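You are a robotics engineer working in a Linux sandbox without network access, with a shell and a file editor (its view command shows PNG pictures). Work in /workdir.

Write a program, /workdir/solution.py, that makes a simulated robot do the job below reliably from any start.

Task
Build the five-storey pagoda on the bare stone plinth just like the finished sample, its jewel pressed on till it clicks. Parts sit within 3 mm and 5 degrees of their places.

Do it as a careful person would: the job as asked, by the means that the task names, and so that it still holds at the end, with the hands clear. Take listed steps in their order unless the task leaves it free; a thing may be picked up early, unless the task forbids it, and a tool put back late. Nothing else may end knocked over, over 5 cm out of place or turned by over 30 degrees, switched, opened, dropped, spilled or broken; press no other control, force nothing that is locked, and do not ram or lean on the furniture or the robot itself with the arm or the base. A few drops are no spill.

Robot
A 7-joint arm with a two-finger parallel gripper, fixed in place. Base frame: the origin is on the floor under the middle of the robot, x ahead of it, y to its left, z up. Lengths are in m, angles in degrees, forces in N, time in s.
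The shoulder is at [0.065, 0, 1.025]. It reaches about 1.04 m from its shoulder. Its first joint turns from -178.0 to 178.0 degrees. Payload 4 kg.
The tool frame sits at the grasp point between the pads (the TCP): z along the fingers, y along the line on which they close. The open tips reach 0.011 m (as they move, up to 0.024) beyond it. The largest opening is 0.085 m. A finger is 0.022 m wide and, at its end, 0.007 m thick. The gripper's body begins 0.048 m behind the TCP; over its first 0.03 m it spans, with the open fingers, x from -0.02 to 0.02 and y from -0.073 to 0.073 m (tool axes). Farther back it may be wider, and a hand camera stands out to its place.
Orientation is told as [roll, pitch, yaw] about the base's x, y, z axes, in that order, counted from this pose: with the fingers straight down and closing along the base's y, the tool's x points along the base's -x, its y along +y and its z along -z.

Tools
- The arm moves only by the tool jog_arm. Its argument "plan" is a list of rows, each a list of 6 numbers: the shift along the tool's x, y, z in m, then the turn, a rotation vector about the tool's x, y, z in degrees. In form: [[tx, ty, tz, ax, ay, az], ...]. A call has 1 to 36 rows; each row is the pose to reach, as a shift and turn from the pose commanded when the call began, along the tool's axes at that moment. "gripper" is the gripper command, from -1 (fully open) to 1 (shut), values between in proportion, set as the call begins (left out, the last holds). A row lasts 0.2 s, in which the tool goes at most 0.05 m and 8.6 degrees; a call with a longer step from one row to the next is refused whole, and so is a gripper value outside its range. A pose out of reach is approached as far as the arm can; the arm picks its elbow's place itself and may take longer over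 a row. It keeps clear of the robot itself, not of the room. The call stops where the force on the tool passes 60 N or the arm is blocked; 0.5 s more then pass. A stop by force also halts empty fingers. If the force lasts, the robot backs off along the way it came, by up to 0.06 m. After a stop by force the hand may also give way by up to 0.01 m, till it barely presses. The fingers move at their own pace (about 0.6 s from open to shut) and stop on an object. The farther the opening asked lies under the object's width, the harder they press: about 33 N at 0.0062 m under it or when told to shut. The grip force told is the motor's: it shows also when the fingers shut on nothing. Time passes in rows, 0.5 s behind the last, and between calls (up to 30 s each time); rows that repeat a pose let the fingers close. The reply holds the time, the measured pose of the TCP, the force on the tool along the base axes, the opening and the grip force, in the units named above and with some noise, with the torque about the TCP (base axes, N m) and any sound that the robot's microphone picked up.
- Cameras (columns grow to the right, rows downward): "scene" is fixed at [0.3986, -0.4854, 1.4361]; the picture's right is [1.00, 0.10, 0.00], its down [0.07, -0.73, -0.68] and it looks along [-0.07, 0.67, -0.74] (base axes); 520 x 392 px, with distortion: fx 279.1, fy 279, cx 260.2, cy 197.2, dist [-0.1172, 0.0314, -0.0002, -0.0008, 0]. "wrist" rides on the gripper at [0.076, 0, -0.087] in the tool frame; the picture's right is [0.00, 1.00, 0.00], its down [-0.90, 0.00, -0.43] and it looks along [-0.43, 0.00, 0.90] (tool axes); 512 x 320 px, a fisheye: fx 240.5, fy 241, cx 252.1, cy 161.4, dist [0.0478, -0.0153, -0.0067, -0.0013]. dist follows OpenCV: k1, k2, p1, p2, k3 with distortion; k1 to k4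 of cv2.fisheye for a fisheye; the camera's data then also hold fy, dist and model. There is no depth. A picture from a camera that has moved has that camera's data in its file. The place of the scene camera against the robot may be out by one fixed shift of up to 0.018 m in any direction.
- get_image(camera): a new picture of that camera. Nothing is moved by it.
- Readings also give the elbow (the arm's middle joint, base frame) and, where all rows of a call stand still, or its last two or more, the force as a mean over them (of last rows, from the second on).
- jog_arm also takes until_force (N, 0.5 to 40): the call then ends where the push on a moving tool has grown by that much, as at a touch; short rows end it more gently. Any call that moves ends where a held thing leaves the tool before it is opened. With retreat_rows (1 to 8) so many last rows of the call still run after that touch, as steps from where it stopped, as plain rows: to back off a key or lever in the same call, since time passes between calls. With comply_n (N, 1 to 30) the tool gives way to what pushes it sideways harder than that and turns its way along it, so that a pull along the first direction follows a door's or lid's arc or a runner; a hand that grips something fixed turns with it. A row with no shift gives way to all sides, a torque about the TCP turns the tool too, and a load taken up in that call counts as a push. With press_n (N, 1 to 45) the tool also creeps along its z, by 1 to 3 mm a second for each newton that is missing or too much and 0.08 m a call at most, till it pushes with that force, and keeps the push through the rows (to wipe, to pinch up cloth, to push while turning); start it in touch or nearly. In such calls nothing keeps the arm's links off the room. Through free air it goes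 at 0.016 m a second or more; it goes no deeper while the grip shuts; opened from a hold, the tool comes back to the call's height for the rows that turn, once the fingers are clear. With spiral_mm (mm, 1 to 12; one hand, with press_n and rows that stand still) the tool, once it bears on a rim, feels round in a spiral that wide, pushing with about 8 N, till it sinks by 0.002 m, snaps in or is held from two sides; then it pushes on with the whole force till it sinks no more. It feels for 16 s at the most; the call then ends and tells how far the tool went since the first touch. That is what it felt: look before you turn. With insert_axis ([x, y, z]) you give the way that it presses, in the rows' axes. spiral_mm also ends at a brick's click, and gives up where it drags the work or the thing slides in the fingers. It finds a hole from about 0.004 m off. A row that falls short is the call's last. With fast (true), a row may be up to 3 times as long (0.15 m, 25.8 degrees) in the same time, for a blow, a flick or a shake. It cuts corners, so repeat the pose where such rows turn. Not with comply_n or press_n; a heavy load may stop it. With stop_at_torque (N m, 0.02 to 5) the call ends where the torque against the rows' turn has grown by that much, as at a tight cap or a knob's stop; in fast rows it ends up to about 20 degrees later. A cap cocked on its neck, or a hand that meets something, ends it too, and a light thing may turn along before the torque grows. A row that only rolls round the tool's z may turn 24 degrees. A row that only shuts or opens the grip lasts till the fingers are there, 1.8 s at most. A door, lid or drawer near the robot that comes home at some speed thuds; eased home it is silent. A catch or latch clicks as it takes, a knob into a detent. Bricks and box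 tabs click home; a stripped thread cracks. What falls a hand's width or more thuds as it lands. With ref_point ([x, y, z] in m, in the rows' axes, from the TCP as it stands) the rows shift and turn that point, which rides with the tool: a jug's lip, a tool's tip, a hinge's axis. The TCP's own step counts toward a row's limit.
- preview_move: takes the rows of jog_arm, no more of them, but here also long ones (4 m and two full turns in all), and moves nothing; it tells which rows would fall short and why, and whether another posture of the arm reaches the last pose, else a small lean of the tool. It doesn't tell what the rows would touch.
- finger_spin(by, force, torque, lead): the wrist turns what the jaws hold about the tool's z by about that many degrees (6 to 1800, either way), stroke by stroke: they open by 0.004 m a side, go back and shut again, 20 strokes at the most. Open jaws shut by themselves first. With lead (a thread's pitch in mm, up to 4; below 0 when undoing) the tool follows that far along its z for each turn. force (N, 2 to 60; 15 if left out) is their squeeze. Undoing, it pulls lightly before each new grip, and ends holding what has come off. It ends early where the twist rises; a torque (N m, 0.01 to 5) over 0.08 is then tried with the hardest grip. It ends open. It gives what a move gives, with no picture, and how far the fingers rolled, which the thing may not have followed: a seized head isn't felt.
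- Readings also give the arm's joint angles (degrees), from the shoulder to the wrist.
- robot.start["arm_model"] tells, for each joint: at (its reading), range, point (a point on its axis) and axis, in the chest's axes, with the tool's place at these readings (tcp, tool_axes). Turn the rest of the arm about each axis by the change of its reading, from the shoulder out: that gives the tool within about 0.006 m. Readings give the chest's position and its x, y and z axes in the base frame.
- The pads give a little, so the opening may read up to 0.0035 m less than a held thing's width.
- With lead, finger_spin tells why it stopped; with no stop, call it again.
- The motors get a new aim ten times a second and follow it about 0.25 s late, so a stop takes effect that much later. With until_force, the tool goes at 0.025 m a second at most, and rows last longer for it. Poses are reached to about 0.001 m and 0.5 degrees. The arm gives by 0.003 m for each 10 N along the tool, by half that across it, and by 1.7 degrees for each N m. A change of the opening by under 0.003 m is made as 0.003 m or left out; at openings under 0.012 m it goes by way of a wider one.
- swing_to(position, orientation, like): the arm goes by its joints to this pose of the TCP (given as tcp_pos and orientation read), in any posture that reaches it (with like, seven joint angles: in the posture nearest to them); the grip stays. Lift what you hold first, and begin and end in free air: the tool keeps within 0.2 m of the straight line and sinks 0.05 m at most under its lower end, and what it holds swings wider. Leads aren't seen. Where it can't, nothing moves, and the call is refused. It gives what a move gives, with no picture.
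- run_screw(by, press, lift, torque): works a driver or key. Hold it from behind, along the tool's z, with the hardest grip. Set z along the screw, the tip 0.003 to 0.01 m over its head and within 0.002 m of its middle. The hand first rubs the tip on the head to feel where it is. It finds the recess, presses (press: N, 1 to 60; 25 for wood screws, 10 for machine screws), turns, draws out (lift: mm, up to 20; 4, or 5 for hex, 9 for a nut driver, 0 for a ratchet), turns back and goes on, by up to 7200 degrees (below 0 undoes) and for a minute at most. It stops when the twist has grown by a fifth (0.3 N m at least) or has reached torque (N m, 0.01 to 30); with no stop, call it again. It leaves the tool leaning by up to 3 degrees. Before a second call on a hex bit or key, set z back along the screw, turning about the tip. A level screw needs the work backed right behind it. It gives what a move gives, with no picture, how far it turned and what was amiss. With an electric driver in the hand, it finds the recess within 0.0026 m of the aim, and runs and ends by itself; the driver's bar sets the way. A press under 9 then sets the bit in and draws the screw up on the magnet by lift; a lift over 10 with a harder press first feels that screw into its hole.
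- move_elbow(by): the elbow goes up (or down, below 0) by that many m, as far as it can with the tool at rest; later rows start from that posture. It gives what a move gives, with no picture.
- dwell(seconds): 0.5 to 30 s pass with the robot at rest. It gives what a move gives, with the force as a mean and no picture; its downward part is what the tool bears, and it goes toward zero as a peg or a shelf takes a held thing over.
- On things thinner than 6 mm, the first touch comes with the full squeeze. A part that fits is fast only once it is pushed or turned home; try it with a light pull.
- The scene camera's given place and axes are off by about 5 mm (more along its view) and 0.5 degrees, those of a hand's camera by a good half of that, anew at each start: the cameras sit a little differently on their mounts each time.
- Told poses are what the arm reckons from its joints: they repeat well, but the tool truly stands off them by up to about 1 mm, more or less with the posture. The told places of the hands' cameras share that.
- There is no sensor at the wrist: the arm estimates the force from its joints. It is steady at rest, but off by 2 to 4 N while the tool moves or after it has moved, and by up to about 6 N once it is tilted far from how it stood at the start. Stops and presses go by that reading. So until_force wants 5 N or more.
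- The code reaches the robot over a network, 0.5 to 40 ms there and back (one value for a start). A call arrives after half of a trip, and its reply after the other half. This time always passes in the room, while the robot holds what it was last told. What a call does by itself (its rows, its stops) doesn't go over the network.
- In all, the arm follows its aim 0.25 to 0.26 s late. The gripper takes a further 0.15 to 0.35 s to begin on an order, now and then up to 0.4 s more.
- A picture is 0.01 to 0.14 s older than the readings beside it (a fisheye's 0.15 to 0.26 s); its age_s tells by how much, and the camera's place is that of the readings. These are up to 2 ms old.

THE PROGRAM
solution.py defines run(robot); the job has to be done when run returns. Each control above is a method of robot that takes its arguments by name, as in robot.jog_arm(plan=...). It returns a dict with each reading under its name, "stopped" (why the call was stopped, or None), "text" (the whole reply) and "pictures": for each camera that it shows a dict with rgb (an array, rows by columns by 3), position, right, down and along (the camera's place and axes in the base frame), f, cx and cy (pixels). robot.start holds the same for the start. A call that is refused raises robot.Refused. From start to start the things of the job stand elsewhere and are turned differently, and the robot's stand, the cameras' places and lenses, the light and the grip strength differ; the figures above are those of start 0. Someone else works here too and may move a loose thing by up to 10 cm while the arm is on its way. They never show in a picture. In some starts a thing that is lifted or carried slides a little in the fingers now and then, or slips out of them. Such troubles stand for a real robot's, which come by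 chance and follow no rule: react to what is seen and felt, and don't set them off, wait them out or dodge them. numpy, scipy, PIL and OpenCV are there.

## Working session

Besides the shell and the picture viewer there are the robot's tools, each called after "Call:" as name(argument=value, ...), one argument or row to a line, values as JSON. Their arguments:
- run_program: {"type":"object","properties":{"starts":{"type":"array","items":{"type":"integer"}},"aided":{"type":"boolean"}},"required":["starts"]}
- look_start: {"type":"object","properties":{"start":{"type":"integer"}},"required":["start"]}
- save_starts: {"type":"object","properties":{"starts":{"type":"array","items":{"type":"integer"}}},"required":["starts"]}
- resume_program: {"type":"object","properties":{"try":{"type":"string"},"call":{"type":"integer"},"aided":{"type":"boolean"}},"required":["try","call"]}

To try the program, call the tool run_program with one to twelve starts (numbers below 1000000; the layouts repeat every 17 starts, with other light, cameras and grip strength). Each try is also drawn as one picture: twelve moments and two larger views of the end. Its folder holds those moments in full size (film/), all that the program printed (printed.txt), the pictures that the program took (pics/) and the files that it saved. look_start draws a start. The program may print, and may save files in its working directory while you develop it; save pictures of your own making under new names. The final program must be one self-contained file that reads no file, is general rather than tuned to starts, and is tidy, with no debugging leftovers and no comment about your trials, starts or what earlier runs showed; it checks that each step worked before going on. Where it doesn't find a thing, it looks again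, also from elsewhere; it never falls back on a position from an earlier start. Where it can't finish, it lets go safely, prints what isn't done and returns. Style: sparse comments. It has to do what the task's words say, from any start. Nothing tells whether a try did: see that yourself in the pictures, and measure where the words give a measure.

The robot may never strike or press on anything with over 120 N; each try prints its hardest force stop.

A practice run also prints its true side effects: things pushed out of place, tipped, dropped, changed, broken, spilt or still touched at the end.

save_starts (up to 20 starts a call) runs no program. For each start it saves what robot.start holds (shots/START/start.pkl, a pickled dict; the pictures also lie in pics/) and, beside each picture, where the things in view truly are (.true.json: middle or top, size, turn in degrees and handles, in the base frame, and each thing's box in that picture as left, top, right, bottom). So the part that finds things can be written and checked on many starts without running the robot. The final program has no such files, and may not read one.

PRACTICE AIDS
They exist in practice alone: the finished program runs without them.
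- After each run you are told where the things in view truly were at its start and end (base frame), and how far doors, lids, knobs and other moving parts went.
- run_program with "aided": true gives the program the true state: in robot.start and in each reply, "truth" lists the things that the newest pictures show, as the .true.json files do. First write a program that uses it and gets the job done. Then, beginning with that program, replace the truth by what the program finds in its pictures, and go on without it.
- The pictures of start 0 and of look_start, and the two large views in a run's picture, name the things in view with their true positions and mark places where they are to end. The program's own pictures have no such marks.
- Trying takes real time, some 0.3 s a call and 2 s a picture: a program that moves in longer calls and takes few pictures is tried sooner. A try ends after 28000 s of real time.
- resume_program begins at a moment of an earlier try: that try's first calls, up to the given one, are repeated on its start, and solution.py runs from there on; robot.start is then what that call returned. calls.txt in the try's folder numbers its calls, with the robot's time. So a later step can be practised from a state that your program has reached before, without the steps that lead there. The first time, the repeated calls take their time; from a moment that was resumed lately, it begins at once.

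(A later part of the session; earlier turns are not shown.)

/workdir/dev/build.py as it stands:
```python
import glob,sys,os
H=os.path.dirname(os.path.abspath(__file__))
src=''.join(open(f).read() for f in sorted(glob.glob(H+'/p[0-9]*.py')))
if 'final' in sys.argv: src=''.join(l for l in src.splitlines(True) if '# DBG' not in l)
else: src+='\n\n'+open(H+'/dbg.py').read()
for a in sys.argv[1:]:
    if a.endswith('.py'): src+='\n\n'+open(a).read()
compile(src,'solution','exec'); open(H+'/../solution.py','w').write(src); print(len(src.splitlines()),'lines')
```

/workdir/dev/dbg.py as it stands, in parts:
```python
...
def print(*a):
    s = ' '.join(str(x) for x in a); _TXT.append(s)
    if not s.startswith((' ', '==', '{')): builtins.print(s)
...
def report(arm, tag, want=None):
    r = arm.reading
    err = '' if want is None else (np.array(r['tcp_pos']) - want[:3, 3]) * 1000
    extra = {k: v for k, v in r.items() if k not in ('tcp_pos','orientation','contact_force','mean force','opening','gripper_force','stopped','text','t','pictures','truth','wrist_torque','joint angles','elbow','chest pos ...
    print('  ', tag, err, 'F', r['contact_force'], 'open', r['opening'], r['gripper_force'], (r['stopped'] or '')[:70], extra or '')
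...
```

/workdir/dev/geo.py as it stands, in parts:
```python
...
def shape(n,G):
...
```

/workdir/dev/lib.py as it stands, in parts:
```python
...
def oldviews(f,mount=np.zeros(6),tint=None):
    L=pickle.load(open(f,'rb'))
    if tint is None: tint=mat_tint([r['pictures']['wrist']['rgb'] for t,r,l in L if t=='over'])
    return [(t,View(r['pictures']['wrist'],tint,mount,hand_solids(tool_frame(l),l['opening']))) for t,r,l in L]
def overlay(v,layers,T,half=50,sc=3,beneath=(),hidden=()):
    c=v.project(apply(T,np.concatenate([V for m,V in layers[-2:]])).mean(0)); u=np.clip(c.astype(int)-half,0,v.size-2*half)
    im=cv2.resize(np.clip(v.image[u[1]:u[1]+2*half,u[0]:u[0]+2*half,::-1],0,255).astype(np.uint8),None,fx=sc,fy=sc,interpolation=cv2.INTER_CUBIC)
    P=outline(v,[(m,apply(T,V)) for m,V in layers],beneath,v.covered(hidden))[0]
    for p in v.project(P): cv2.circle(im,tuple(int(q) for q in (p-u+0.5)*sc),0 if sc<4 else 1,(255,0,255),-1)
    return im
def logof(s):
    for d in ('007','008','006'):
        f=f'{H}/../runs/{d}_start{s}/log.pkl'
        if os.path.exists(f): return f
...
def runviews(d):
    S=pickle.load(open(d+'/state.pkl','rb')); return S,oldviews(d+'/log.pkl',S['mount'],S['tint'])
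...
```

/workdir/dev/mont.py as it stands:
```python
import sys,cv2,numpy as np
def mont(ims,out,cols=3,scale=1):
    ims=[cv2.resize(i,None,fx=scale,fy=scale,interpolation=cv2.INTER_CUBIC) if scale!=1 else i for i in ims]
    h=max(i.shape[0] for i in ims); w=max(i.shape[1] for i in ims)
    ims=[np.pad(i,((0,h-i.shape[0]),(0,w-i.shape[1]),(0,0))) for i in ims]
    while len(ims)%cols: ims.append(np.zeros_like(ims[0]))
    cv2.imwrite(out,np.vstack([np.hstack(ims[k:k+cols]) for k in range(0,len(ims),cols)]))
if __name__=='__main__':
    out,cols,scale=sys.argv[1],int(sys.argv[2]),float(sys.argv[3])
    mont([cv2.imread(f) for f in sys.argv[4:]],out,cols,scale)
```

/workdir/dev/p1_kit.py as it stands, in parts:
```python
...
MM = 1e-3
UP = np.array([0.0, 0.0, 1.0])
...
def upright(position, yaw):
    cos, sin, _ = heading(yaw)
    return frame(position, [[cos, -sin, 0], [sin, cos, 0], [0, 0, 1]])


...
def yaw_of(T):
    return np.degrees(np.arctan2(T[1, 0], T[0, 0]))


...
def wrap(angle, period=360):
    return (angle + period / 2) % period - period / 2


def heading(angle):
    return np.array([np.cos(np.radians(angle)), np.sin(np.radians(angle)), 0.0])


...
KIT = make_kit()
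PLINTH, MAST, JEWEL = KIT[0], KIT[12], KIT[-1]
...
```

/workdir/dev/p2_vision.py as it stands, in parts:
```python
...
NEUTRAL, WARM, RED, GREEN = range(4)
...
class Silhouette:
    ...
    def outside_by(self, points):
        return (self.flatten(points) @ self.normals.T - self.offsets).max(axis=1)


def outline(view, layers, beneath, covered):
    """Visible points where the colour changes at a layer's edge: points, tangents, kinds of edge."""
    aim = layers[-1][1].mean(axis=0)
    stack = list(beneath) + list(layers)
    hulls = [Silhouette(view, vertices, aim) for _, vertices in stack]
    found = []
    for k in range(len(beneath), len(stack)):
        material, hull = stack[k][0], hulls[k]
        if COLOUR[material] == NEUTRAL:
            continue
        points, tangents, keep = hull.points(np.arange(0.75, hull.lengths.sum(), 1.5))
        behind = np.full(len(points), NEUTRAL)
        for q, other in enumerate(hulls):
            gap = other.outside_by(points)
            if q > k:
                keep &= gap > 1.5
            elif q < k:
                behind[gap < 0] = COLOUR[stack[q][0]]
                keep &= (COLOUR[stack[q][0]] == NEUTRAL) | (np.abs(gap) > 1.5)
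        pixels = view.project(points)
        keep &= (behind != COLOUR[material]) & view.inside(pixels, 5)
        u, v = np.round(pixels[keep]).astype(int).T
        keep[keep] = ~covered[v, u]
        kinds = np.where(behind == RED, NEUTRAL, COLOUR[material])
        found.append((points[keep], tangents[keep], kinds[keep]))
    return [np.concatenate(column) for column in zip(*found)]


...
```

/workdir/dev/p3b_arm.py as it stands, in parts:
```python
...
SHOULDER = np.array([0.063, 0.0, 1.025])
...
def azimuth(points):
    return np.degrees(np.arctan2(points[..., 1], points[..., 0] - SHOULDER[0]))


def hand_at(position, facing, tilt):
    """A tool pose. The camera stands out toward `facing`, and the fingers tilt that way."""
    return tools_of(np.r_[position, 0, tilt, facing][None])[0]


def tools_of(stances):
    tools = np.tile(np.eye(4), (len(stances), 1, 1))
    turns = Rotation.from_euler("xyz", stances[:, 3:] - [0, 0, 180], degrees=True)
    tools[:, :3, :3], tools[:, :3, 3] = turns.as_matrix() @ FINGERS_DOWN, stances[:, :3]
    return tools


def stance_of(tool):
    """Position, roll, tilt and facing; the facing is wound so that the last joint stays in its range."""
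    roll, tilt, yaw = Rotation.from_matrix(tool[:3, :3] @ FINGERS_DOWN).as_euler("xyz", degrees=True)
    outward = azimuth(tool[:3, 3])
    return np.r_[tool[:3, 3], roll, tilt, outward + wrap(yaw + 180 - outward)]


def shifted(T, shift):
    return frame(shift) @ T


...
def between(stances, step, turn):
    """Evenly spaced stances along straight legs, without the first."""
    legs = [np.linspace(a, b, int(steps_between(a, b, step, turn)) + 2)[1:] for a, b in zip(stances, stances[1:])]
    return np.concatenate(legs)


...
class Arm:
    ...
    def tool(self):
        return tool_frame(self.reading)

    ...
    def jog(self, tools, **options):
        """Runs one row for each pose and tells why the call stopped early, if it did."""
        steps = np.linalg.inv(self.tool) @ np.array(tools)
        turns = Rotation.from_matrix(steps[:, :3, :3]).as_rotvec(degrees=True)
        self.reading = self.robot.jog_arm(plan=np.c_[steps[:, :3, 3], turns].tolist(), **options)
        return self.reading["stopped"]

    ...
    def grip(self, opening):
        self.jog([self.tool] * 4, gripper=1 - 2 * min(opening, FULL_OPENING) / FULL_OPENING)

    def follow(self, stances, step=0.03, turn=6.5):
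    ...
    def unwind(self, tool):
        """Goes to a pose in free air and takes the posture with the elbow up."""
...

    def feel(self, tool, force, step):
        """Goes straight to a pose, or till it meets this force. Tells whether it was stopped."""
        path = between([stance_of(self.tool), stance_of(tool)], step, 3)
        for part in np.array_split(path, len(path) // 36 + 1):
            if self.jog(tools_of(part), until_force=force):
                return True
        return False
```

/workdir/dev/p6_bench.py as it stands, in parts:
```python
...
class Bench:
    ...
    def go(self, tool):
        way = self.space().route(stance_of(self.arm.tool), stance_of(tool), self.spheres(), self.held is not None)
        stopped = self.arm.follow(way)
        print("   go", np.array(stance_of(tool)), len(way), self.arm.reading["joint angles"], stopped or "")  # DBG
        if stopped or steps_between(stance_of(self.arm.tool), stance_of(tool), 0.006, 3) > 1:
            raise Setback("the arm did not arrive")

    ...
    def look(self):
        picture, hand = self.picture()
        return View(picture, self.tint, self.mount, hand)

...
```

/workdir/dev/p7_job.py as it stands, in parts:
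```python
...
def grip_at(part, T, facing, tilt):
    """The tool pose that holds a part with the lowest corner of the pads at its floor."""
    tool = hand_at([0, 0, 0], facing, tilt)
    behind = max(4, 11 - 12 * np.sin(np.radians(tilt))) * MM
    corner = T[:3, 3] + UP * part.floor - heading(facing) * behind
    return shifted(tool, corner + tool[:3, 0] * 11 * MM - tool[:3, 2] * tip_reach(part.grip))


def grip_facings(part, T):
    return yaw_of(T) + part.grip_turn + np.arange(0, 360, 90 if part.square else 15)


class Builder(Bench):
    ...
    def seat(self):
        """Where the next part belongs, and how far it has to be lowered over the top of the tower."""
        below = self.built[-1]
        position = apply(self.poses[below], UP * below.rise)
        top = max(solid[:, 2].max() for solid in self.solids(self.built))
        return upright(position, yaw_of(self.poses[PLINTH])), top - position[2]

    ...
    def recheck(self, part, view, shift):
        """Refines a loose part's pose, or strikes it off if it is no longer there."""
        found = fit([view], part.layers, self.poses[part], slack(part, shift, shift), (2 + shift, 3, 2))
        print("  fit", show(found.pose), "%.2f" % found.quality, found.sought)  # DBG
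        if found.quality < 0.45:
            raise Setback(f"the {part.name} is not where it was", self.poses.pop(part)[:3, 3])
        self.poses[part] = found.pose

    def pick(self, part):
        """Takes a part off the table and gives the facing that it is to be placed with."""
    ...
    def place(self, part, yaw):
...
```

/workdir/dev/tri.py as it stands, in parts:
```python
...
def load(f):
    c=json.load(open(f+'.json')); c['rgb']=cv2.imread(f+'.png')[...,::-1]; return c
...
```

```bash
cd /workdir && head -120 runs/010_start0/trace.txt | cut -c1-190; cat > dev/pics.py <<'E'
import sys; sys.path.insert(0,'dev')
from lib import *
L=pickle.load(open(sys.argv[1]+'/log.pkl','rb'))
idx=[i for a in sys.argv[4:] for i in (range(int(a.split('-')[0]),int(a.split('-')[1])+1) if '-' in a else [int(a)])]
ims=[]
for i in idx:
    if i>=len(L): break
    im=L[i][1]['pictures']['wrist']['rgb'][...,::-1].copy(); cv2.putText(im,str(i),(30,20),0,0.6,(255,0,255),2); ims.append(im)
mont(ims,'/tmp/m.png',int(sys.argv[2]),float(sys.argv[3]))
E
python dev/pics.py runs/010_start0 5 0.7 0-29; wc -l dev/p*.py
```

```text
   pic 0 call 5
   pic 1 call 7
   pic 2 call 9
   pic 3 call 11
   go [ 0.26  0.44  0.85  0.    0.   66.17] 1 [67.5, 36.4, 3.0, 94.7, -2.4, 48.9, 2.9] 
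   pic 4 call 13
   go [ 0.23  0.56  0.85  0.    0.   73.61] 1 [74.6, 47.2, 2.6, 71.8, -2.0, 61.3, 1.4] 
   pic 5 call 15
   go [ 0.27  0.62  0.84  0.   10.   71.26] 1 [71.7, 50.4, 2.2, 67.0, -2.7, 52.7, 2.5] 
   pic 6 call 17
   go [ 0.45  0.4   0.85  0.    0.   45.53] 1 [50.1, 44.2, 8.7, 78.4, -6.8, 57.8, 5.2] 
   pic 7 call 19
   go [ 0.55  0.21  0.85  0.    0.   23.39] 1 [30.3, 41.1, 12.4, 85.6, -10.5, 54.4, 8.8] 
   pic 8 call 21
   go [ 0.61  0.1   0.85  0.    0.   10.3 ] 1 [19.4, 45.1, 17.0, 77.8, -13.8, 59.2, 10.3] 
   pic 9 call 23
   go [ 0.71  0.18  0.84  0.   10.   15.79] 1 [22.3, 53.5, 14.9, 61.4, -14.4, 56.7, 8.3] 
   pic 10 call 25
   go [ 0.33  0.37  0.85  0.    0.   54.23] 1 [57.7, 33.9, 5.8, 99.7, -4.2, 46.7, 4.0] 
   pic 11 call 27
   go [ 0.35  0.42  0.85  0.    0.   55.21] 1 [59.0, 38.3, 6.7, 90.5, -5.5, 51.2, 5.0] 
   pic 12 call 29
   go [ 0.39  0.31  0.85  0.    0.   43.5 ] 1 [48.9, 32.7, 8.9, 102.3, -7.1, 45.6, 7.3] 
   pic 13 call 31
   go [ 0.24  0.53  0.85  0.    0.   71.39] 1 [72.6, 44.2, 2.6, 78.5, -1.6, 57.5, 1.5] 
   pic 14 call 33
  sorted 15 22 17 ['jewel', 'smallest storey', 'smallest roof', 'small roof', 'small storey', 'lotus collar', 'large storey', 'plinth', 'flame ornament', 'nine-ring sleeve', 'large roof', 'm
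   go [  0.47   0.4    0.84   0.     0.   126.1 ] 1 [37.7, 47.4, -12.2, 75.0, 10.1, 58.8, 74.6] 
   pic 15 call 35
   go [ 0.46  0.38  0.84  0.   10.   86.1 ] 1 [35.1, 40.9, -7.5, 89.8, -3.0, 42.4, 47.9] 
   pic 16 call 37
   go [ 0.43  0.41  0.84  0.   10.    6.1 ] 1 [67.6, 42.2, 26.2, 90.4, -15.1, 44.1, -32.5] 
   pic 17 call 39
   go [  0.45   0.42   0.84   0.     0.   -33.9 ] 1 [63.7, 48.9, 31.7, 76.4, -26.8, 62.1, -62.2] 
   pic 18 call 41
calib [-0.89 -0.16  0.54 -3.13 -3.45 -1.98 -1.57] rms 0.23422073383991618 70 sway 0.06137903894269738
   go [ 0.33  0.38  0.85  0.    0.   54.96] 1 [61.4, 33.9, 10.3, 100.5, -8.0, 45.9, 7.4] 
   pic 19 call 43
   go [ 0.35  0.42  0.85  0.    0.   55.46] 1 [61.0, 38.6, 9.8, 90.7, -7.9, 51.6, 7.1] 
   pic 20 call 45
   go [ 0.25  0.54  0.85  0.    0.   70.79] 1 [73.3, 45.5, 5.4, 76.0, -4.4, 58.9, 3.8] 
   pic 21 call 47
   go [ 0.56  0.22  0.85  0.    0.   23.78] 1 [33.1, 44.0, 17.5, 81.0, -14.8, 57.4, 11.5] 
   pic 22 call 49
   go [ 0.61  0.1   0.85  0.    0.   10.36] 1 [21.2, 45.0, 20.1, 78.9, -16.3, 58.7, 12.3] 
   pic 23 call 51
  sorted 24 23 17 ['jewel', 'plinth', 'smallest storey', 'smallest roof', 'small roof', 'lotus collar', 'large storey', 'small storey', 'flame ornament', 'nine-ring sleeve', 'mast', 'large r
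   go [ 0.65  0.14  0.92  0.   10.   13.16] 1 [25.0, 39.4, 21.7, 75.7, -16.6, 57.9, 11.6] 
   pic 24 call 53
   go [ 0.45  0.32  0.92 -0.   10.   39.63] 1 [48.5, 26.8, 13.2, 97.1, -8.6, 47.1, 7.5] 
   pic 25 call 55
   go [ 0.26  0.51  0.92  0.   10.   68.72] 1 [71.6, 31.2, 4.8, 88.8, -3.0, 49.9, 2.9] 
   pic 26 call 57
   go [ 0.07  0.68  0.91  0.   20.   89.41] 1 [88.8, 42.7, -0.3, 72.0, -0.1, 45.4, 0.4] 
   pic 27 call 59
  sorted 4 1 1 ['spire foot']
    jewel [341.2 441.6 728.4] [0. 0. 0.]
    plinth [458.1 412.4 728.4] [ 0.   0.  32.6]
    smallest storey [229.2 571.  728.4] [ 0.   0.  24.9]
    smallest roof [738.4 192.7 728.4] [-0.  -0.   3.3]
    small roof [280.5 649.7 728.4] [ 0.  -0.   3.5]
    lotus collar [634.4  77.2 728.4] [ 0.  0. -0.]
    large storey [593.7 182.1 728.4] [-0.  -0.  46.2]
    small storey [263.8 457.4 728.4] [ 0.  -0.  25.7]
    flame ornament [313.2 398.1 728.4] [ 0.   0.  43.3]
    nine-ring sleeve [379.  325.5 728.4] [-0.  0. -0.]
    mast [695.2  33.5 728.4] [-0.  0. -0.]
    large roof [572.6 310.7 728.4] [ 0.   0.  60.5]
    largest roof [370.6 534.2 728.4] [-0.  -0.  46.1]
    medium storey [834.   79.4 728.4] [ 0.  -0.  13.6]
    medium roof [151.8 740.6 728.4] [ 0.   0.  20.1]
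    largest storey [472.8 601.8 728.4] [ 0.  0. 27.]
    spire foot [794.4  17.4 728.4] [-0.   0.  44.9]
== largest storey 109.0
  plan [ 1.93 21.   26.98 32.57  0.07]
   go [ 0.47  0.6   0.83  0.   21.   26.98] 3 [69.2, 57.4, 20.9, 60.7, -9.1, 45.7, -27.8] 
   pic 28 call 61
  fit [473.1 602.  728.4] [ 0.   0.  26.8] 0.83 324
   down [-0.57 -0.47 -0.01] F [0.1, -0.7, 0.6] open 0.0751 0.0  
   pic 29 call 66
  fit [473.3 602.1 728.4] [ 0.  -0.  27.1] 0.53 529
   shut  F [0.3, -1.3, -1.3] open 0.0547 32.5  
   pic 30 call 68
   pic 31 call 70
  hold 5.4 px 0.70/0.72 [3.1 0.7 3.6] [-0.9 -3.8  0.2] 0.0547
the largest storey slid in the fingers; trying again
   go [ 0.47  0.6   0.82 -0.   20.7  27.06] 1 [69.2, 58.0, 20.6, 60.9, -8.5, 45.3, -28.8] 
   put back [ 0.57  0.27 -0.2 ] F [1.3, -1.1, 0.5] open 0.0547 32.5 stopped in row 22: the force on the tool changed by as much as was ask {'stopped in row 22': "the force on the tool change
   go [ 0.45  0.56  0.89 -0.   10.   55.84] 1 [59.0, 51.3, 8.4, 55.5, -7.4, 63.6, 3.9] 
   pic 32 call 77
  sorted 1 1 1 ['largest storey']
  plan [ 1.93 21.   27.49 32.57  0.07]
   go [ 0.47  0.6   0.83  0.   21.   27.49] 1 [69.1, 57.5, 20.6, 60.3, -8.6, 46.3, -27.5] 
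   pic 33 call 79
  fit [473.7 602.7 728.4] [ 0.   0.  27.6] 0.84 323
   down [-0.84  0.41 -0.61] F [0.6, 0.2, -0.8] open 0.0751 0.0  
   pic 34 call 84
  fit [473.3 603.4 728.4] [ 0.  -0.  27.4] 0.70 532
   shut  F [-0.5, -0.8, -0.9] open 0.0547 32.8  
   pic 35 call 86
   pic 36 call 88
  hold 5.2 px 0.78/0.64 [3.1 0.4 2.7] [-0.9 -3.8  0.2] 0.0547
the largest storey slid in the fingers; trying again
   go [ 0.47  0.6   0.82  0.2  20.9  27.4 ] 1 [69.8, 58.4, 21.9, 61.0, -9.9, 45.0, -27.7] 
   put back [ 0.1   0.13 -0.2 ] F [1.2, -1.5, 0.5] open 0.0547 33.3 stopped in row 22: the force on the tool changed by as much as was ask {'stopped in row 22': "the force on the tool change
   go [ 0.45  0.57  0.89  0.   10.   55.93] 1 [59.0, 51.6, 8.1, 54.9, -7.2, 64.1, 3.9] 
   pic 37 call 95
  sorted 1 1 1 ['largest storey']
  plan [ 1.93 21.   27.32 32.57  0.07]
   go [ 0.47  0.6   0.83  0.   21.   27.32] 1 [69.2, 57.6, 20.6, 60.0, -8.4, 46.4, -28.1] 
   pic 38 call 97
  fit [473.8 604.7 728.4] [ 0.   0.  27.6] 0.84 322
   down [-0.46 -0.25 -0.21] F [0.1, 0.6, -0.6] open 0.0751 0.1  
   pic 39 call 102
  fit [474.2 604.4 728.4] [ 0.  -0.  27.5] 0.58 528
   shut  F [0.4, -0.1, -0.8] open 0.0553 32.9  
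   pic 40 call 104
   pic 41 call 106
  hold 1.0 px 0.69/0.64 [ 0.3 -0.2 -0.2] [-0.5 -0.  -0. ] 0.0553
   go [ 0.4   0.42  0.81 -0.1  21.2  32.57] 3 [66.4, 38.1, 15.9, 107.8, -6.8, 15.3, -16.3] 
  139 dev/p1_kit.py
  247 dev/p2_vision.py
   29 dev/p3a_hand.py
  132 dev/p3b_arm.py
   78 dev/p4_space.py
  180 dev/p5_find.py
  148 dev/p6_bench.py
  230 dev/p7_job.py
    9 dev/pics.py
 1192 total
```

View /tmp/m.png

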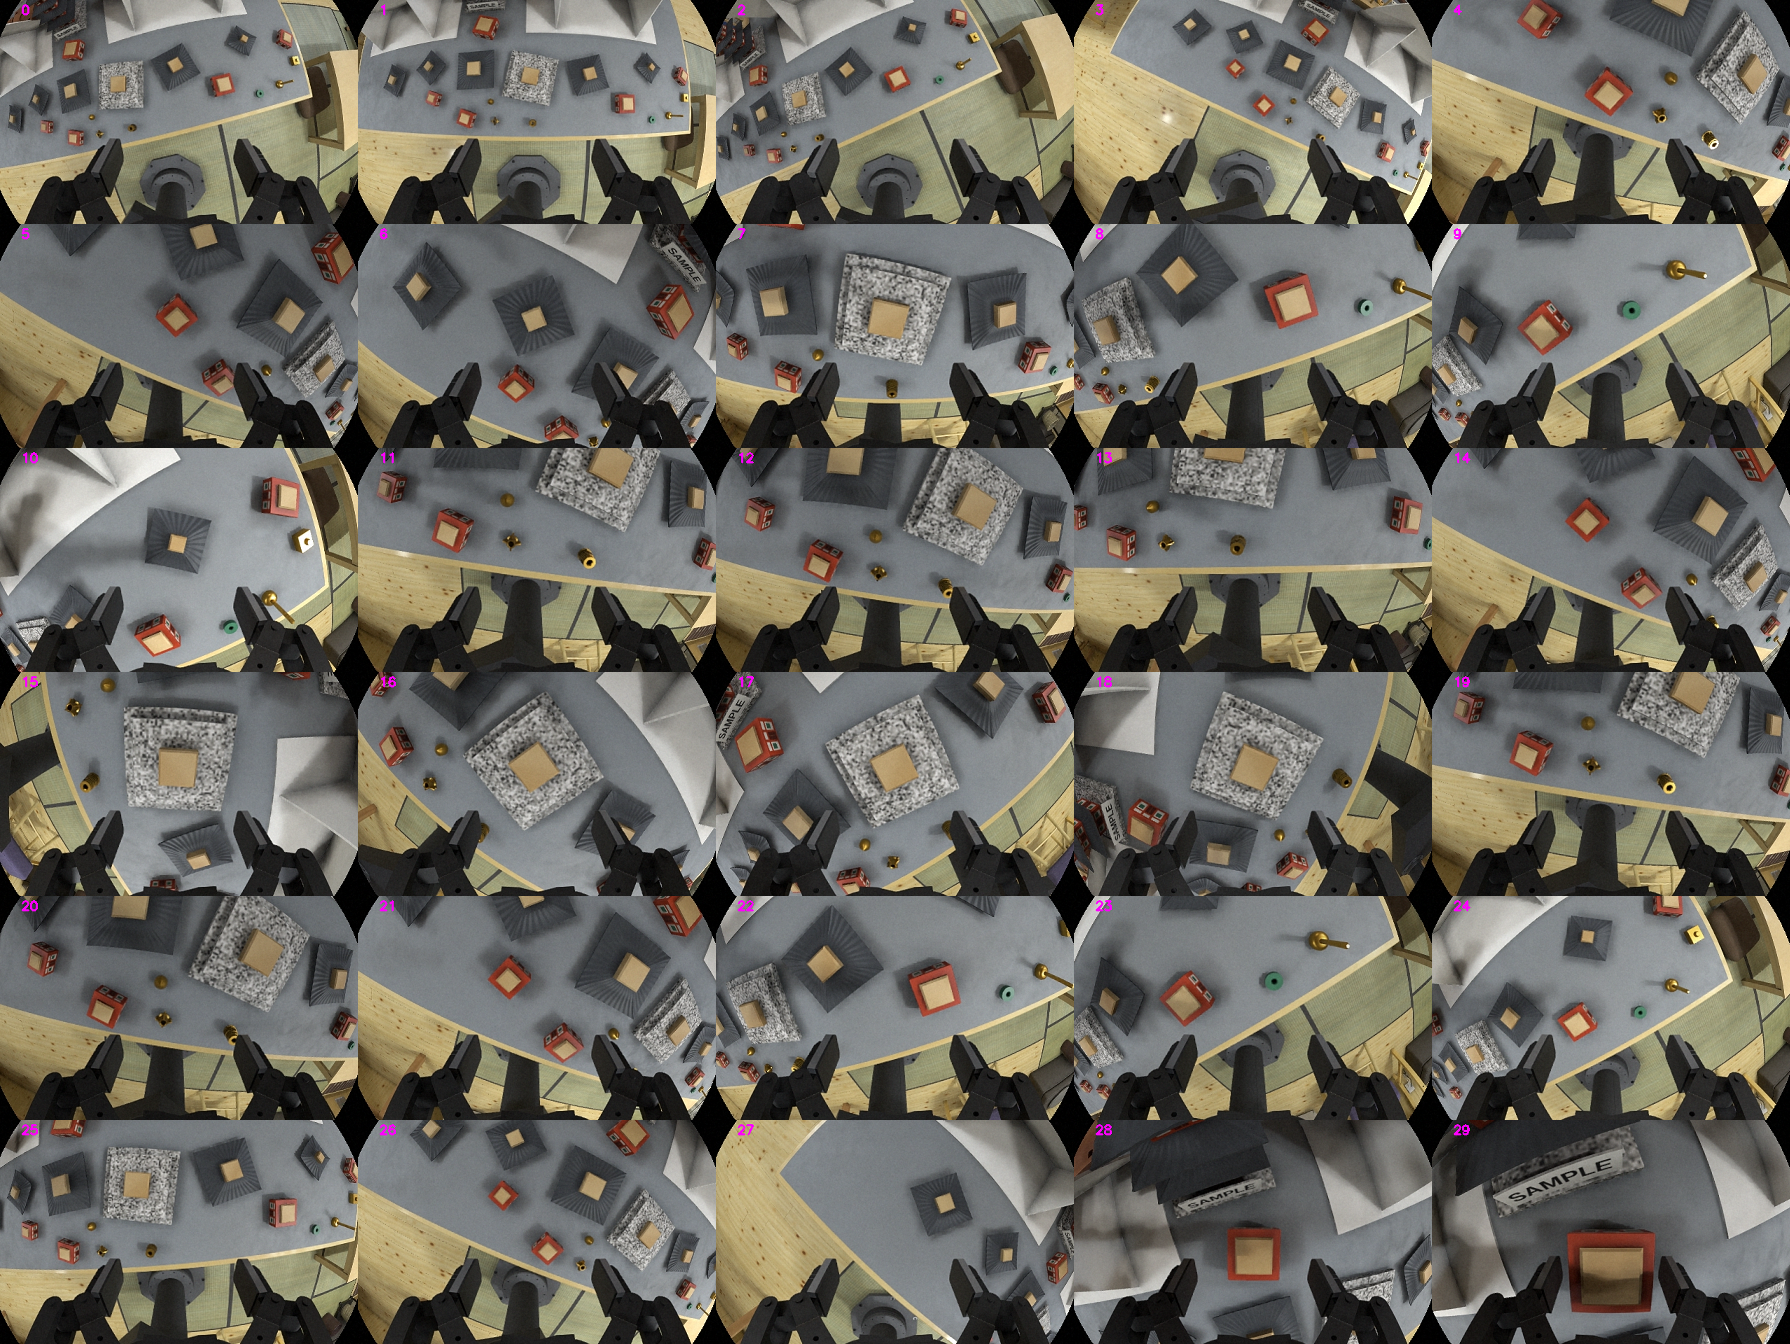

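```bash
cd /workdir && sed -n 120,260p runs/010_start0/trace.txt | grep -v -E "go \[|sorted|plan" | cut -c1-150 | head -70; cat > /tmp/a.py <<'E'
import sys; sys.path.insert(0,'dev')
from lib import *
S,V=runviews('runs/010_start0')
p=KIT[1]; T=upright([.4733,.6021,.7284],27.1)
ims=[overlay(V[28][1],p.layers,T,80,3),overlay(V[29][1],p.layers,T,80,3),overlay(V[30][1],p.layers,T,80,3),overlay(V[31][1],p.layers,shifted(T,UP*0.035),80,3)]
mont(ims,'/tmp/m.png',4,1)
E
python /tmp/a.py
```

```text
   pic 42 call 108
  hold 4.8 px 0.81/0.64 [2.8 0.5 2. ] [-0.5 -3.7  0.2] 0.0553
the largest storey slid in the fingers; trying again
   put back [ 0.68  0.91 -0.1 ] F [-1.6, 0.1, 1.8] open 0.0553 33.2  
   pic 43 call 115
   pic 44 call 117
  fit [474.8 605.8 728.4] [ 0.   0.  27.7] 0.82 322
   down [ 0.15 -0.17 -0.21] F [0.7, 0.9, -1.8] open 0.0751 0.1  
   pic 45 call 122
  fit [474.4 604.9 728.4] [ 0.  -0.  27.6] 0.63 526
   shut  F [-0.5, -0.4, -1.1] open 0.0553 32.9  
   pic 46 call 124
   pic 47 call 126
  hold 1.0 px 0.82/0.78 [ 0.  -0.4  0.2] [-0.4  0.1 -0.1] 0.0553
   pic 48 call 128
  hold 0.3 px 0.81/0.78 [ 0.1 -0.  -0.1] [-0.1 -0.3 -0. ] 0.0553
   pic 49 call 130
  hold 0.5 px 0.80/0.78 [ 0.1 -0.2  0.2] [-0.2 -0.1 -0.1] 0.0553
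  top [458.2 412.4 729.2] [ 0.   0.  32.3] 0.88 237 was [458.1 412.4 728.4] [ 0.   0.  32.6]
   pic 50 call 132
  hold 0.4 px 0.82/0.78 [0.  0.1 0. ] [-0.1  0.  -0. ] 0.0553
   entry [-0.07 -0.44  0.21] F [0.3, 1.4, -1.3] open 0.0553 33.0  
   in [-0.17 -0.64  9.01] F [0.0, -0.3, -1.2] open 0.0553 32.3 stopped in row 7: the force on the tool changed by as much as was aske {'stopped in row
   in [-0.27  0.06  9.51] F [0.1, 0.1, -0.4] open 0.0553 32.8 stopped in row 3: the force on the tool changed by as much as was aske {'stopped in row 
the largest storey did not go on; trying again
   put back [ 0.06  0.25 -0.3 ] F [-0.1, 0.7, -1.1] open 0.0553 32.3 stopped in row 22: the force on the tool changed by as much as was ask {'stopped 
   pic 51 call 143
   pic 52 call 145
  fit [475.  606.  728.4] [ 0.   0.  27.8] 0.86 323
   down [ 0.07 -0.24 -0.21] F [0.3, 0.4, -1.2] open 0.0751 0.0  
   pic 53 call 150
  fit [475.4 605.6 728.4] [ 0.  -0.  27.7] 0.67 527
   shut  F [0.2, 0.5, -1.6] open 0.0553 32.5  
   pic 54 call 152
   pic 55 call 154
  hold 5.3 px 0.78/0.56 [ 3.2 -0.2  2.1] [-1.4 -4.5  0.2] 0.0553
the largest storey slid in the fingers; trying again
   put back [ 0.32 -0.05  0.1 ] F [-0.9, -0.4, -0.3] open 0.0553 32.4 stopped in row 22: the force on the tool changed by as much as was ask {'stopped
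   pic 56 call 161
   pic 57 call 163
  fit [474.9 606.  728.4] [ 0.   0.  27.8] 0.80 323
   down [ 0.26 -0.38  0.29] F [-0.6, 0.4, -0.5] open 0.0751 0.1  
   pic 58 call 168
  fit [475.3 606.1 728.4] [ 0.  -0.  27.8] 0.66 526
   shut  F [0.5, 1.0, -2.6] open 0.0553 32.5  
   pic 59 call 170
   pic 60 call 172
  hold 1.7 px 0.76/0.61 [ 1.1 -0.2  1.2] [-0.7 -0.9  0. ] 0.0553
   pic 61 call 174
  hold 1.8 px 0.77/0.61 [1.  0.3 1.1] [-0.2 -1.1  0. ] 0.0553
   pic 62 call 176
  hold 2.0 px 0.79/0.61 [1.2 0.3 1. ] [-0.4 -1.   0. ] 0.0553
  top [458.3 412.4 728.9] [ 0.   0.  32.4] 0.93 234 was [458.2 412.4 729.2] [ 0.   0.  32.3]
   pic 63 call 178
  hold 1.7 px 0.77/0.61 [ 1.  -0.2  0.9] [-0.3 -1.   0. ] 0.0553
   entry [ 0.48 -0.2  -0.03] F [0.0, -0.6, -1.2] open 0.0553 32.6  
   in [-0.02 -0.5   9.47] F [-0.7, 0.7, -1.2] open 0.0553 32.4 stopped in row 7: the force on the tool changed by as much as was aske {'stopped in row
   in [-0.02 -0.6   9.27] F [-1.6, 0.5, -0.1] open 0.0553 32.7 stopped in row 4: the force on the tool changed by as much as was aske {'stopped in row
the largest storey did not go on; trying again
   put back [0.43 0.23 2.5 ] F [-0.7, 0.0, 0.4] open 0.0547 33.0 stopped in row 22: the force on the tool changed by as much as was ask {'stopped in r
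   pic 64 call 189
   pic 65 call 191
  fit [475.7 607.  728.4] [ 0.   0.  27.7] 0.84 323
   down [ 0.21  0.3  -0.11] F [0.5, -1.5, -0.2] open 0.0751 0.0  
   pic 66 call 196
  fit [475.7 607.  728.4] [ 0.  -0.  27.7] 0.66 526
   shut  F [-0.6, 0.8, -1.8] open 0.0547 32.1  
   pic 67 call 198
   pic 68 call 200
  hold 4.3 px 0.79/0.66 [ 2.6 -0.1  2.6] [-1.2 -3.6  0.2] 0.0547
```

View /tmp/m.png

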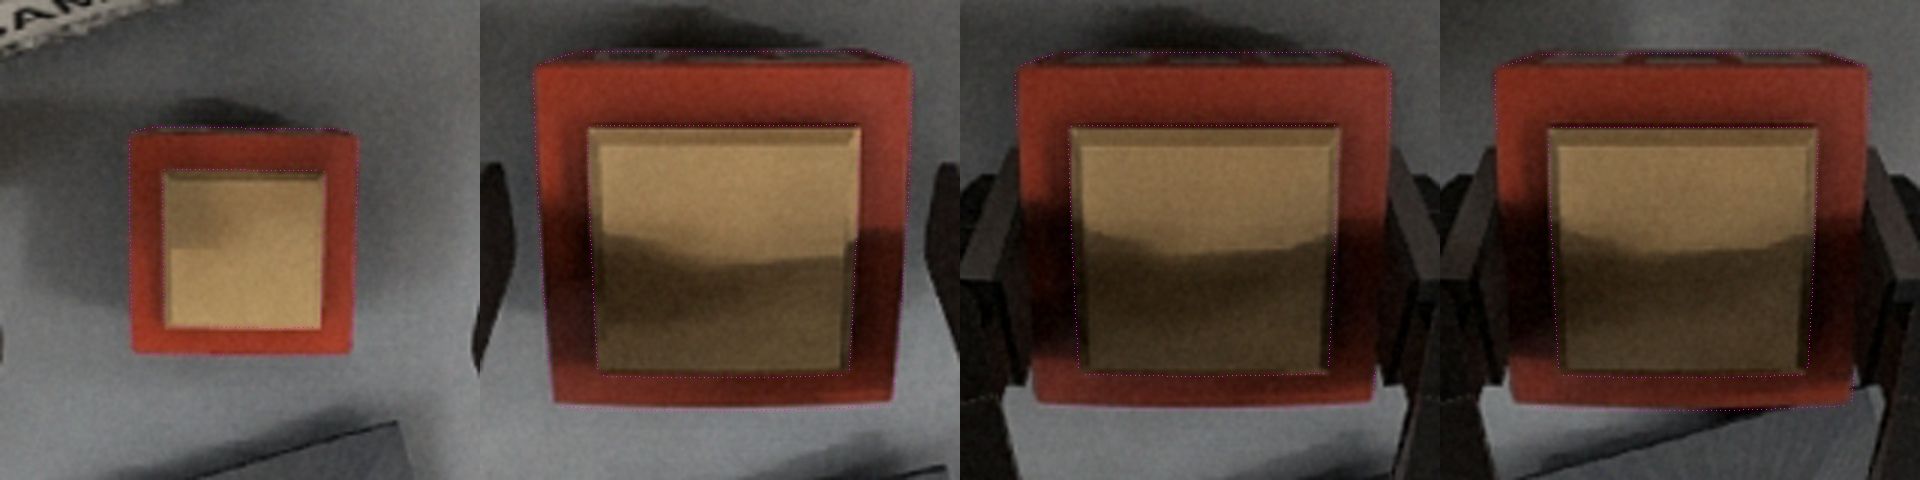

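```bash
cd /workdir && cat > dev/ex5.py <<'E'
class Builder(Builder):
    def build(self):
        self.tint=np.array([0.93,1,1.075],np.float32); self.mount=np.array([-1.1,0.2,0.1,-1.7,-2.6,-1.8])*1e-3; self.table=0.729
        arm=self.arm; robot=self.robot
        arm.unwind(hand_at(SHOULDER + heading(88) * 0.45 + UP * 0.03, 88, 25))
        class G:
            def distance(s,c,t): return np.ones(c.shape[:-1])
            def on_mat(s,p): return np.ones(len(p),bool)
        self.ground=G()
        al={'pagoda plinth':'plinth','square spire foot':'spire foot','spire mast':'mast','spire jewel':'jewel'}
        T={al.get(t['name'],t['name']):t for t in robot.start['truth']}
        T.setdefault('jewel',dict(centre=[0.341,0.442],yaw=0))
        self.poses={p:upright([*T[p.name]['centre'][:2],self.table],T[p.name]['yaw']) for p in KIT}
        def tr(tag,part):
            v=self.look(); t=[t for t in robot.log[-1][1]['truth'] if al.get(t['name'],t['name'])==part.name]
            builtins.print('  ',tag,t and (t[0]['centre'],t[0]['yaw'],t[0]['tilt']),arm.reading['tcp_pos'],arm.opening,len(robot.log)-1)
            return v
        for part,tilts in ((KIT[3],(0,21,35)),(KIT[4],(0,30)),(KIT[12],(0,20))):
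            for tilt in tilts:
                builtins.print(part.name,tilt)
                F=grip_facings(part,self.poses[part]); f=F[np.abs(wrap(F-azimuth(self.poses[part][:3,3]))).argmin()]
                turn=f-yaw_of(self.poses[part]); grip=lambda: grip_at(part,self.poses[part],yaw_of(self.poses[part])+turn,tilt)
                self.go(shifted(grip(),UP*0.07)); self.recheck(part,tr('hover',part),4)
                arm.grip(part.grip+0.02); arm.feel(grip(),8,0.005); arm.grip(0); tr('shut',part)
                g=arm.tool
                arm.follow([stance_of(shifted(g,UP*0.01))],0.012); tr('up10',part)
                arm.follow([stance_of(shifted(g,UP*0.035))],0.012); tr('up35',part)
                robot.dwell(seconds=5); tr('5s',part)
                arm.feel(shifted(g,-UP*0.003),6,0.004); tr('down',part)
                arm.grip(part.grip+0.02); arm.follow([stance_of(shifted(g,UP*0.07))],0.012); arm.grip(0.085)
E
python dev/build.py dev/ex5.py
```

```text
1249 lines
```

Call:
run_program(
  starts=[0],
  aided=true,
)

```text
start 0: the program ran to its end; ended at 193 s after 120 calls; force stops 0; side effects: none; picture: runs/011_start0/film.png
truly, at the start (base frame, m): pagoda plinth middle [0.459, 0.412, 0.746], turned -58.0 degrees; largest storey middle [0.474, 0.602, 0.749], turned -63.0 degrees; largest roof middle [0.371, 0.534, 0.744], turned -44.0 degrees; large storey middle [0.594, 0.181, 0.745], turned 46.0 degrees; large roof middle [0.573, 0.311, 0.744], turned -30.0 degrees; medium storey middle [0.834, 0.079, 0.745], turned 104.0 degrees; medium roof middle [0.153, 0.74, 0.744], turned -70.0 degrees; small storey middle [0.264, 0.457, 0.745], turned 116.0 degrees; small roof middle [0.281, 0.649, 0.744], turned -176.0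 degrees; smallest storey middle [0.229, 0.57, 0.745], turned -155.0 degrees; smallest roof middle [0.739, 0.192, 0.744], turned -87.0 degrees; square spire foot middle [0.795, 0.017, 0.741], turned 135.0 degrees; spire mast middle [0.696, 0.033, 0.766], turned 162.0 degrees; lotus collar middle [0.635, 0.077, 0.735], turned 115.0 degrees; nine-ring sleeve middle [0.379, 0.325, 0.742], turned -24.0 degrees; flame ornament middle [0.314, 0.398, 0.738], turned 43.0 degrees
truly, at the end (base frame, m): pagoda plinth middle [0.459, 0.412, 0.746], turned -58.0 degrees; largest storey middle [0.474, 0.602, 0.749], turned -63.0 degrees; largest roof middle [0.371, 0.534, 0.744], turned -44.0 degrees; large storey middle [0.594, 0.187, 0.745], turned 47.0 degrees; large roof middle [0.577, 0.311, 0.744], turned -35.0 degrees; medium storey middle [0.834, 0.079, 0.745], turned 104.0 degrees; medium roof middle [0.153, 0.74, 0.744], turned -70.0 degrees; small storey middle [0.264, 0.457, 0.745], turned 116.0 degrees; small roof middle [0.281, 0.649, 0.744], turned -176.0 degrees; smallest storey middle [0.229, 0.57, 0.745], turned -155.0 degrees; smallest roof middle [0.739, 0.192, 0.744], turned -87.0 degrees; square spire foot middle [0.795, 0.017, 0.741], turned 135.0 degrees; spire mast middle [0.696, 0.034, 0.766], turned 162.0 degrees; lotus collar middle [0.635, 0.077, 0.735], turned 115.0 degrees; nine-ring sleeve middle [0.379, 0.325, 0.742], turned -24.0 degrees; counting frame leaflet middle [0.757, 0.432, 0.863], turned 135.0 degrees
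7, 0.7923] 0.05 9
   5s ([0.595, 0.186, 0.78], 47.0, 0) [0.5922, 0.1827, 0.7923] 0.05 10
   down ([0.594, 0.186, 0.745], 47.0, 0) [0.5908, 0.1832, 0.757] 0.05 11
large storey 35
   hover ([0.594, 0.186, 0.745], 47.0, 0) [0.5893, 0.1805, 0.8276] 0.0848 12
   shut ([0.593, 0.186, 0.745], 47.0, 0) [0.5895, 0.1819, 0.7574] 0.05 13
   up10 ([0.593, 0.186, 0.755], 47.0, 0) [0.5891, 0.1818, 0.7669] 0.05 14
   up35 ([0.593, 0.186, 0.78], 47.0, 0) [0.5895, 0.1818, 0.7926] 0.05 15
   5s ([0.593, 0.186, 0.78], 47.0, 0) [0.5895, 0.1818, 0.7926] 0.05 16
   down ([0.594, 0.187, 0.745], 47.0, 0) [0.5895, 0.1823, 0.7573] 0.05 17
large roof 0
   hover ([0.573, 0.311, 0.744], -30.0, 0) [0.5727, 0.3106, 0.8401] 0.0848 18
   shut ([0.572, 0.311, 0.745], -30.0, 0) [0.5726, 0.3113, 0.771] 0.0299 19
   up10 ([0.573, 0.311, 0.755], -30.0, 0) [0.573, 0.3115, 0.7815] 0.0299 20
   up35 ([0.572, 0.311, 0.78], -30.0, 0) [0.5723, 0.3113, 0.8062] 0.0299 21
   5s ([0.572, 0.311, 0.78], -30.0, 0) [0.5723, 0.3113, 0.8062] 0.0299 22
   down ([0.573, 0.311, 0.745], -30.0, 0) [0.5727, 0.311, 0.7711] 0.0299 23
large roof 30
   hover ([0.573, 0.311, 0.744], -30.0, 0) [0.5689, 0.3052, 0.8437] 0.0848 24
   shut ([0.572, 0.311, 0.745], -30.0, 0) [0.5685, 0.3053, 0.7729] 0.0299 25
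   up10 ([0.572, 0.311, 0.755], -30.0, 0) [0.5687, 0.3046, 0.7832] 0.0299 26
   up35 ([0.572, 0.312, 0.779], -30.0, 0) [0.5683, 0.3058, 0.8078] 0.0299 27
   5s ([0.572, 0.312, 0.779], -30.0, 0) [0.5683, 0.3058, 0.8078] 0.0299 28
   down ([0.572, 0.312, 0.774], -30.0, 0) [0.5684, 0.3061, 0.8026] 0.0299 29
mast 0
   hover ([0.696, 0.033, 0.766], 162.0, 0) [0.6959, 0.0327, 0.8414] 0.0848 30
   shut ([0.696, 0.034, 0.766], 162.0, 0) [0.6948, 0.0339, 0.7717] 0.0056 31
   up10 ([0.696, 0.034, 0.776], 162.0, 0) [0.695, 0.0344, 0.7819] 0.0056 32
   up35 ([0.696, 0.034, 0.801], 162.0, 0) [0.6951, 0.0338, 0.8069] 0.0056 33
   5s ([0.696, 0.034, 0.801], 162.0, 0) [0.6951, 0.0338, 0.8069] 0.0056 34
   down ([0.696, 0.034, 0.766], 162.0, 0) [0.6949, 0.0341, 0.7718] 0.0056 35
mast 20
   hover ([0.696, 0.034, 0.766], 162.0, 0) [0.6902, 0.0343, 0.8442] 0.085 36
   shut ([0.696, 0.034, 0.766], 162.0, 0) [0.6911, 0.0341, 0.7741] 0.0056 37
   up10 ([0.696, 0.034, 0.776], 162.0, 0) [0.6913, 0.0343, 0.7841] 0.0056 38
   up35 ([0.696, 0.034, 0.801], 162.0, 0) [0.6912, 0.0343, 0.8092] 0.0056 39
   5s ([0.696, 0.034, 0.801], 162.0, 0) [0.6912, 0.0343, 0.8092] 0.0056 40
   down ([0.696, 0.034, 0.766], 162.0, 0) [0.6914, 0.0341, 0.7739] 0.0056 41
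```

```bash
cd /workdir && head -14 runs/011_start0/printed.txt; cat > /tmp/a.py <<'E'
import sys; sys.path.insert(0,'dev')
from lib import *
L=pickle.load(open('runs/010_start0/log.pkl','rb'))
ims=[]
for i in (30,31,35,36,40,41,42,46,47,50,59,60):
    im=L[i][1]['pictures']['wrist']['rgb'][155:215,172:332,::-1]; im=cv2.resize(im,None,fx=3,fy=3,interpolation=cv2.INTER_CUBIC); cv2.putText(im,str(i),(5,20),0,0.6,(255,0,255),2); ims.append(im)
mont(ims,'/tmp/m.png',4,1)
E
python /tmp/a.py
```

```text
large storey 0
   hover ([0.594, 0.181, 0.745], 46.0, 0) [0.5942, 0.1818, 0.8249] 0.085 0
   shut ([0.594, 0.182, 0.745], 46.0, 0) [0.594, 0.1818, 0.7543] 0.05 1
   up10 ([0.594, 0.182, 0.756], 46.0, 0) [0.5945, 0.1817, 0.7651] 0.05 2
   up35 ([0.594, 0.182, 0.78], 46.0, 0) [0.5936, 0.1819, 0.7886] 0.05 3
   5s ([0.594, 0.182, 0.779], 46.0, 0) [0.5936, 0.1819, 0.7886] 0.05 4
   down ([0.594, 0.182, 0.757], 46.0, 0) [0.5944, 0.1817, 0.7659] 0.05 5
large storey 21
   hover ([0.595, 0.186, 0.745], 46.0, 0) [0.5914, 0.1788, 0.8275] 0.0848 6
   shut ([0.594, 0.186, 0.745], 47.0, 0) [0.5912, 0.1834, 0.7573] 0.05 7
   up10 ([0.594, 0.186, 0.755], 47.0, 0) [0.5907, 0.1838, 0.7676] 0.05 8
   up35 ([0.595, 0.186, 0.78], 47.0, 0) [0.5922, 0.1827, 0.7923] 0.05 9
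   5s ([0.595, 0.186, 0.78], 47.0, 0) [0.5922, 0.1827, 0.7923] 0.05 10
   down ([0.594, 0.186, 0.745], 47.0, 0) [0.5908, 0.1832, 0.757] 0.05 11
```

View /tmp/m.png

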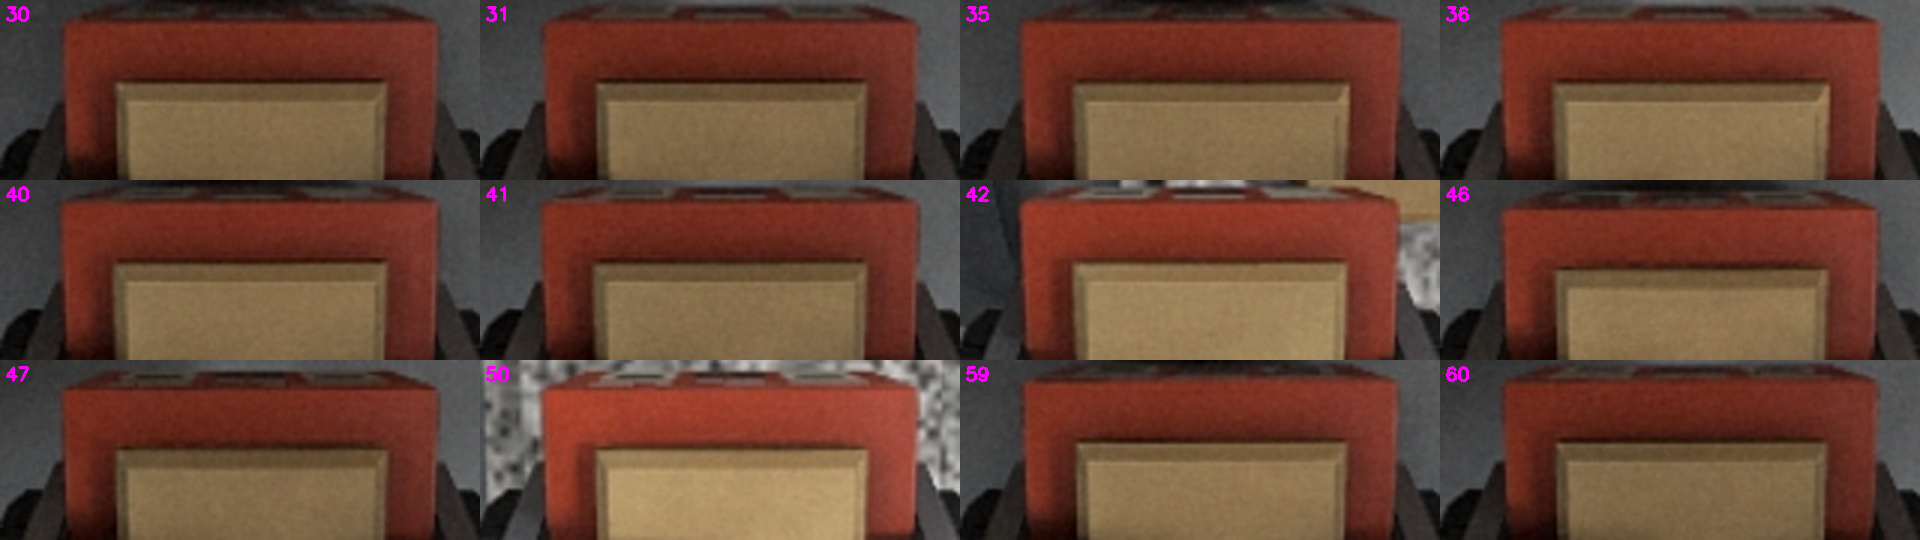

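```bash
cd /workdir && python - <<'E'
s=open('dev/p2_vision.py').read()
s=s.replace("""        behind = np.full(len(points), NEUTRAL)
""","""        if material == "red":   # the windows of a wall that is seen aslant blur its lower edge
            corner, wall = stack[k][1][0], stack[k][1][4] - stack[k][1][0]
            keep &= ((points - corner) @ wall > 0.1 * wall @ wall) | (hull.outside_by(points + wall) < -16)
        behind = np.full(len(points), NEUTRAL)
""")
open('dev/p2_vision.py','w').write(s)
s=open('dev/p3b_arm.py').read()
a=s.index("    def feel(self")
s=s[:a]+'''    def feel(self, tool, force, step):
        """Goes straight to a pose, or till it is stopped twice at one place. Tells whether it was."""
        stop = None
        for _ in range(10):
            path = between([stance_of(self.tool), stance_of(tool)], step, 3)
            if not self.jog(tools_of(path[:36]), until_force=force):
                if len(path) <= 36:
                    return False
            elif stop is not None and np.linalg.norm(self.tool[:3, 3] - stop) < 1.2 * MM:
                break
            else:
                stop = self.tool[:3, 3]
        return True


'''
open('dev/p3b_arm.py','w').write(s)
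s=open('dev/dbg.py').read()
s=s.replace("""    err = '' if want is None else (np.array(r['tcp_pos']) - want[:3, 3]) * 1000
""","""    err = '' if want is None else '%s %s' % ((np.array(r['tcp_pos']) - want[:3, 3]) * 1000, (stance_of(arm.tool) - stance_of(want))[3:])
""").replace("not k.startswith('joints allow')","not k.startswith(('joints allow','stopped'))").replace("[:70]","[:45]")
open('dev/dbg.py','w').write(s)
E
cat > dev/fake.py <<'E'
class G:
    def distance(s,c,t): return np.ones(c.shape[:-1])
    def on_mat(s,p): return np.ones(len(p),bool)
AL={'pagoda plinth':'plinth','square spire foot':'spire foot','spire mast':'mast','spire jewel':'jewel'}
def fake(self):
    self.tint=np.array([0.93,1,1.075],np.float32); self.mount=np.array([-0.89,-0.16,0.54,-3.13,-3.45,-1.98])*1e-3; self.table=0.7284
    self.arm.unwind(hand_at(SHOULDER + heading(88) * 0.45 + UP * 0.03, 88, 25)); self.ground=G()
    T={AL.get(t['name'],t['name']):t for t in self.robot.start['truth']}
    T.setdefault('jewel',dict(centre=[0.341,0.442],yaw=0))
    self.poses={p:upright([*T[p.name]['centre'][:2],self.table],T[p.name]['yaw']) for p in KIT}; self.built=[PLINTH]
E
cat > dev/ex6.py <<'E'
class Builder(Builder):
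    def plan_grip(self,part):
        r=super().plan_grip(part); return (21,)+r[1:] if part is KIT[1] else r
    def build(self):
        fake(self); arm=self.arm; feel=arm.feel
        def scan(tool,force,step):
            if force==6 and self.held is not None and not hasattr(self.held,'done'):
                self.held.done=1; depth=self.seat()[1]; t=shifted(tool,UP*0.004); f=stance_of(t)[5]
                for ax in (0,90):
                    out=[]
                    for d in (-2.5,-1.8,-1.2,-0.6,0,0.6,1.2,1.8,2.5):
                        q=shifted(t,heading(f+ax)*d*MM)
                        arm.follow([stance_of(shifted(q,UP*(depth+0.012)))],0.01); arm.follow([stance_of(shifted(q,UP*(depth+0.003)))],0.005)
                        e0=(arm.tool-t)[:3,3]*1000
                        arm.jog(tools_of(between([stance_of(arm.tool),stance_of(shifted(q,-UP*0.002))],0.001,3)),until_force=5)
                        e=(arm.tool-t)[:3,3]*1000
                        builtins.print(self.held.name,ax,d,'from %.1f %.1f'%(e0@heading(f),e0@heading(f+90)),'to %.1f %.1f z %.1f'%(e@heading(f),e@heading(f+90),e[2]))
                        arm.follow([stance_of(shifted(arm.tool,UP*(depth+0.004)))],0.01)
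                arm.follow([stance_of(shifted(t,UP*(depth+0.012)))],0.01); arm.follow([stance_of(shifted(t,UP*(depth+0.003)))],0.005)
                force=15
            return feel(tool,force,step)
        arm.feel=scan
        for part in KIT[1:3]: self.place(part,self.pick(part))
E
python dev/build.py dev/fake.py dev/ex6.py
```

```text
1263 lines
```

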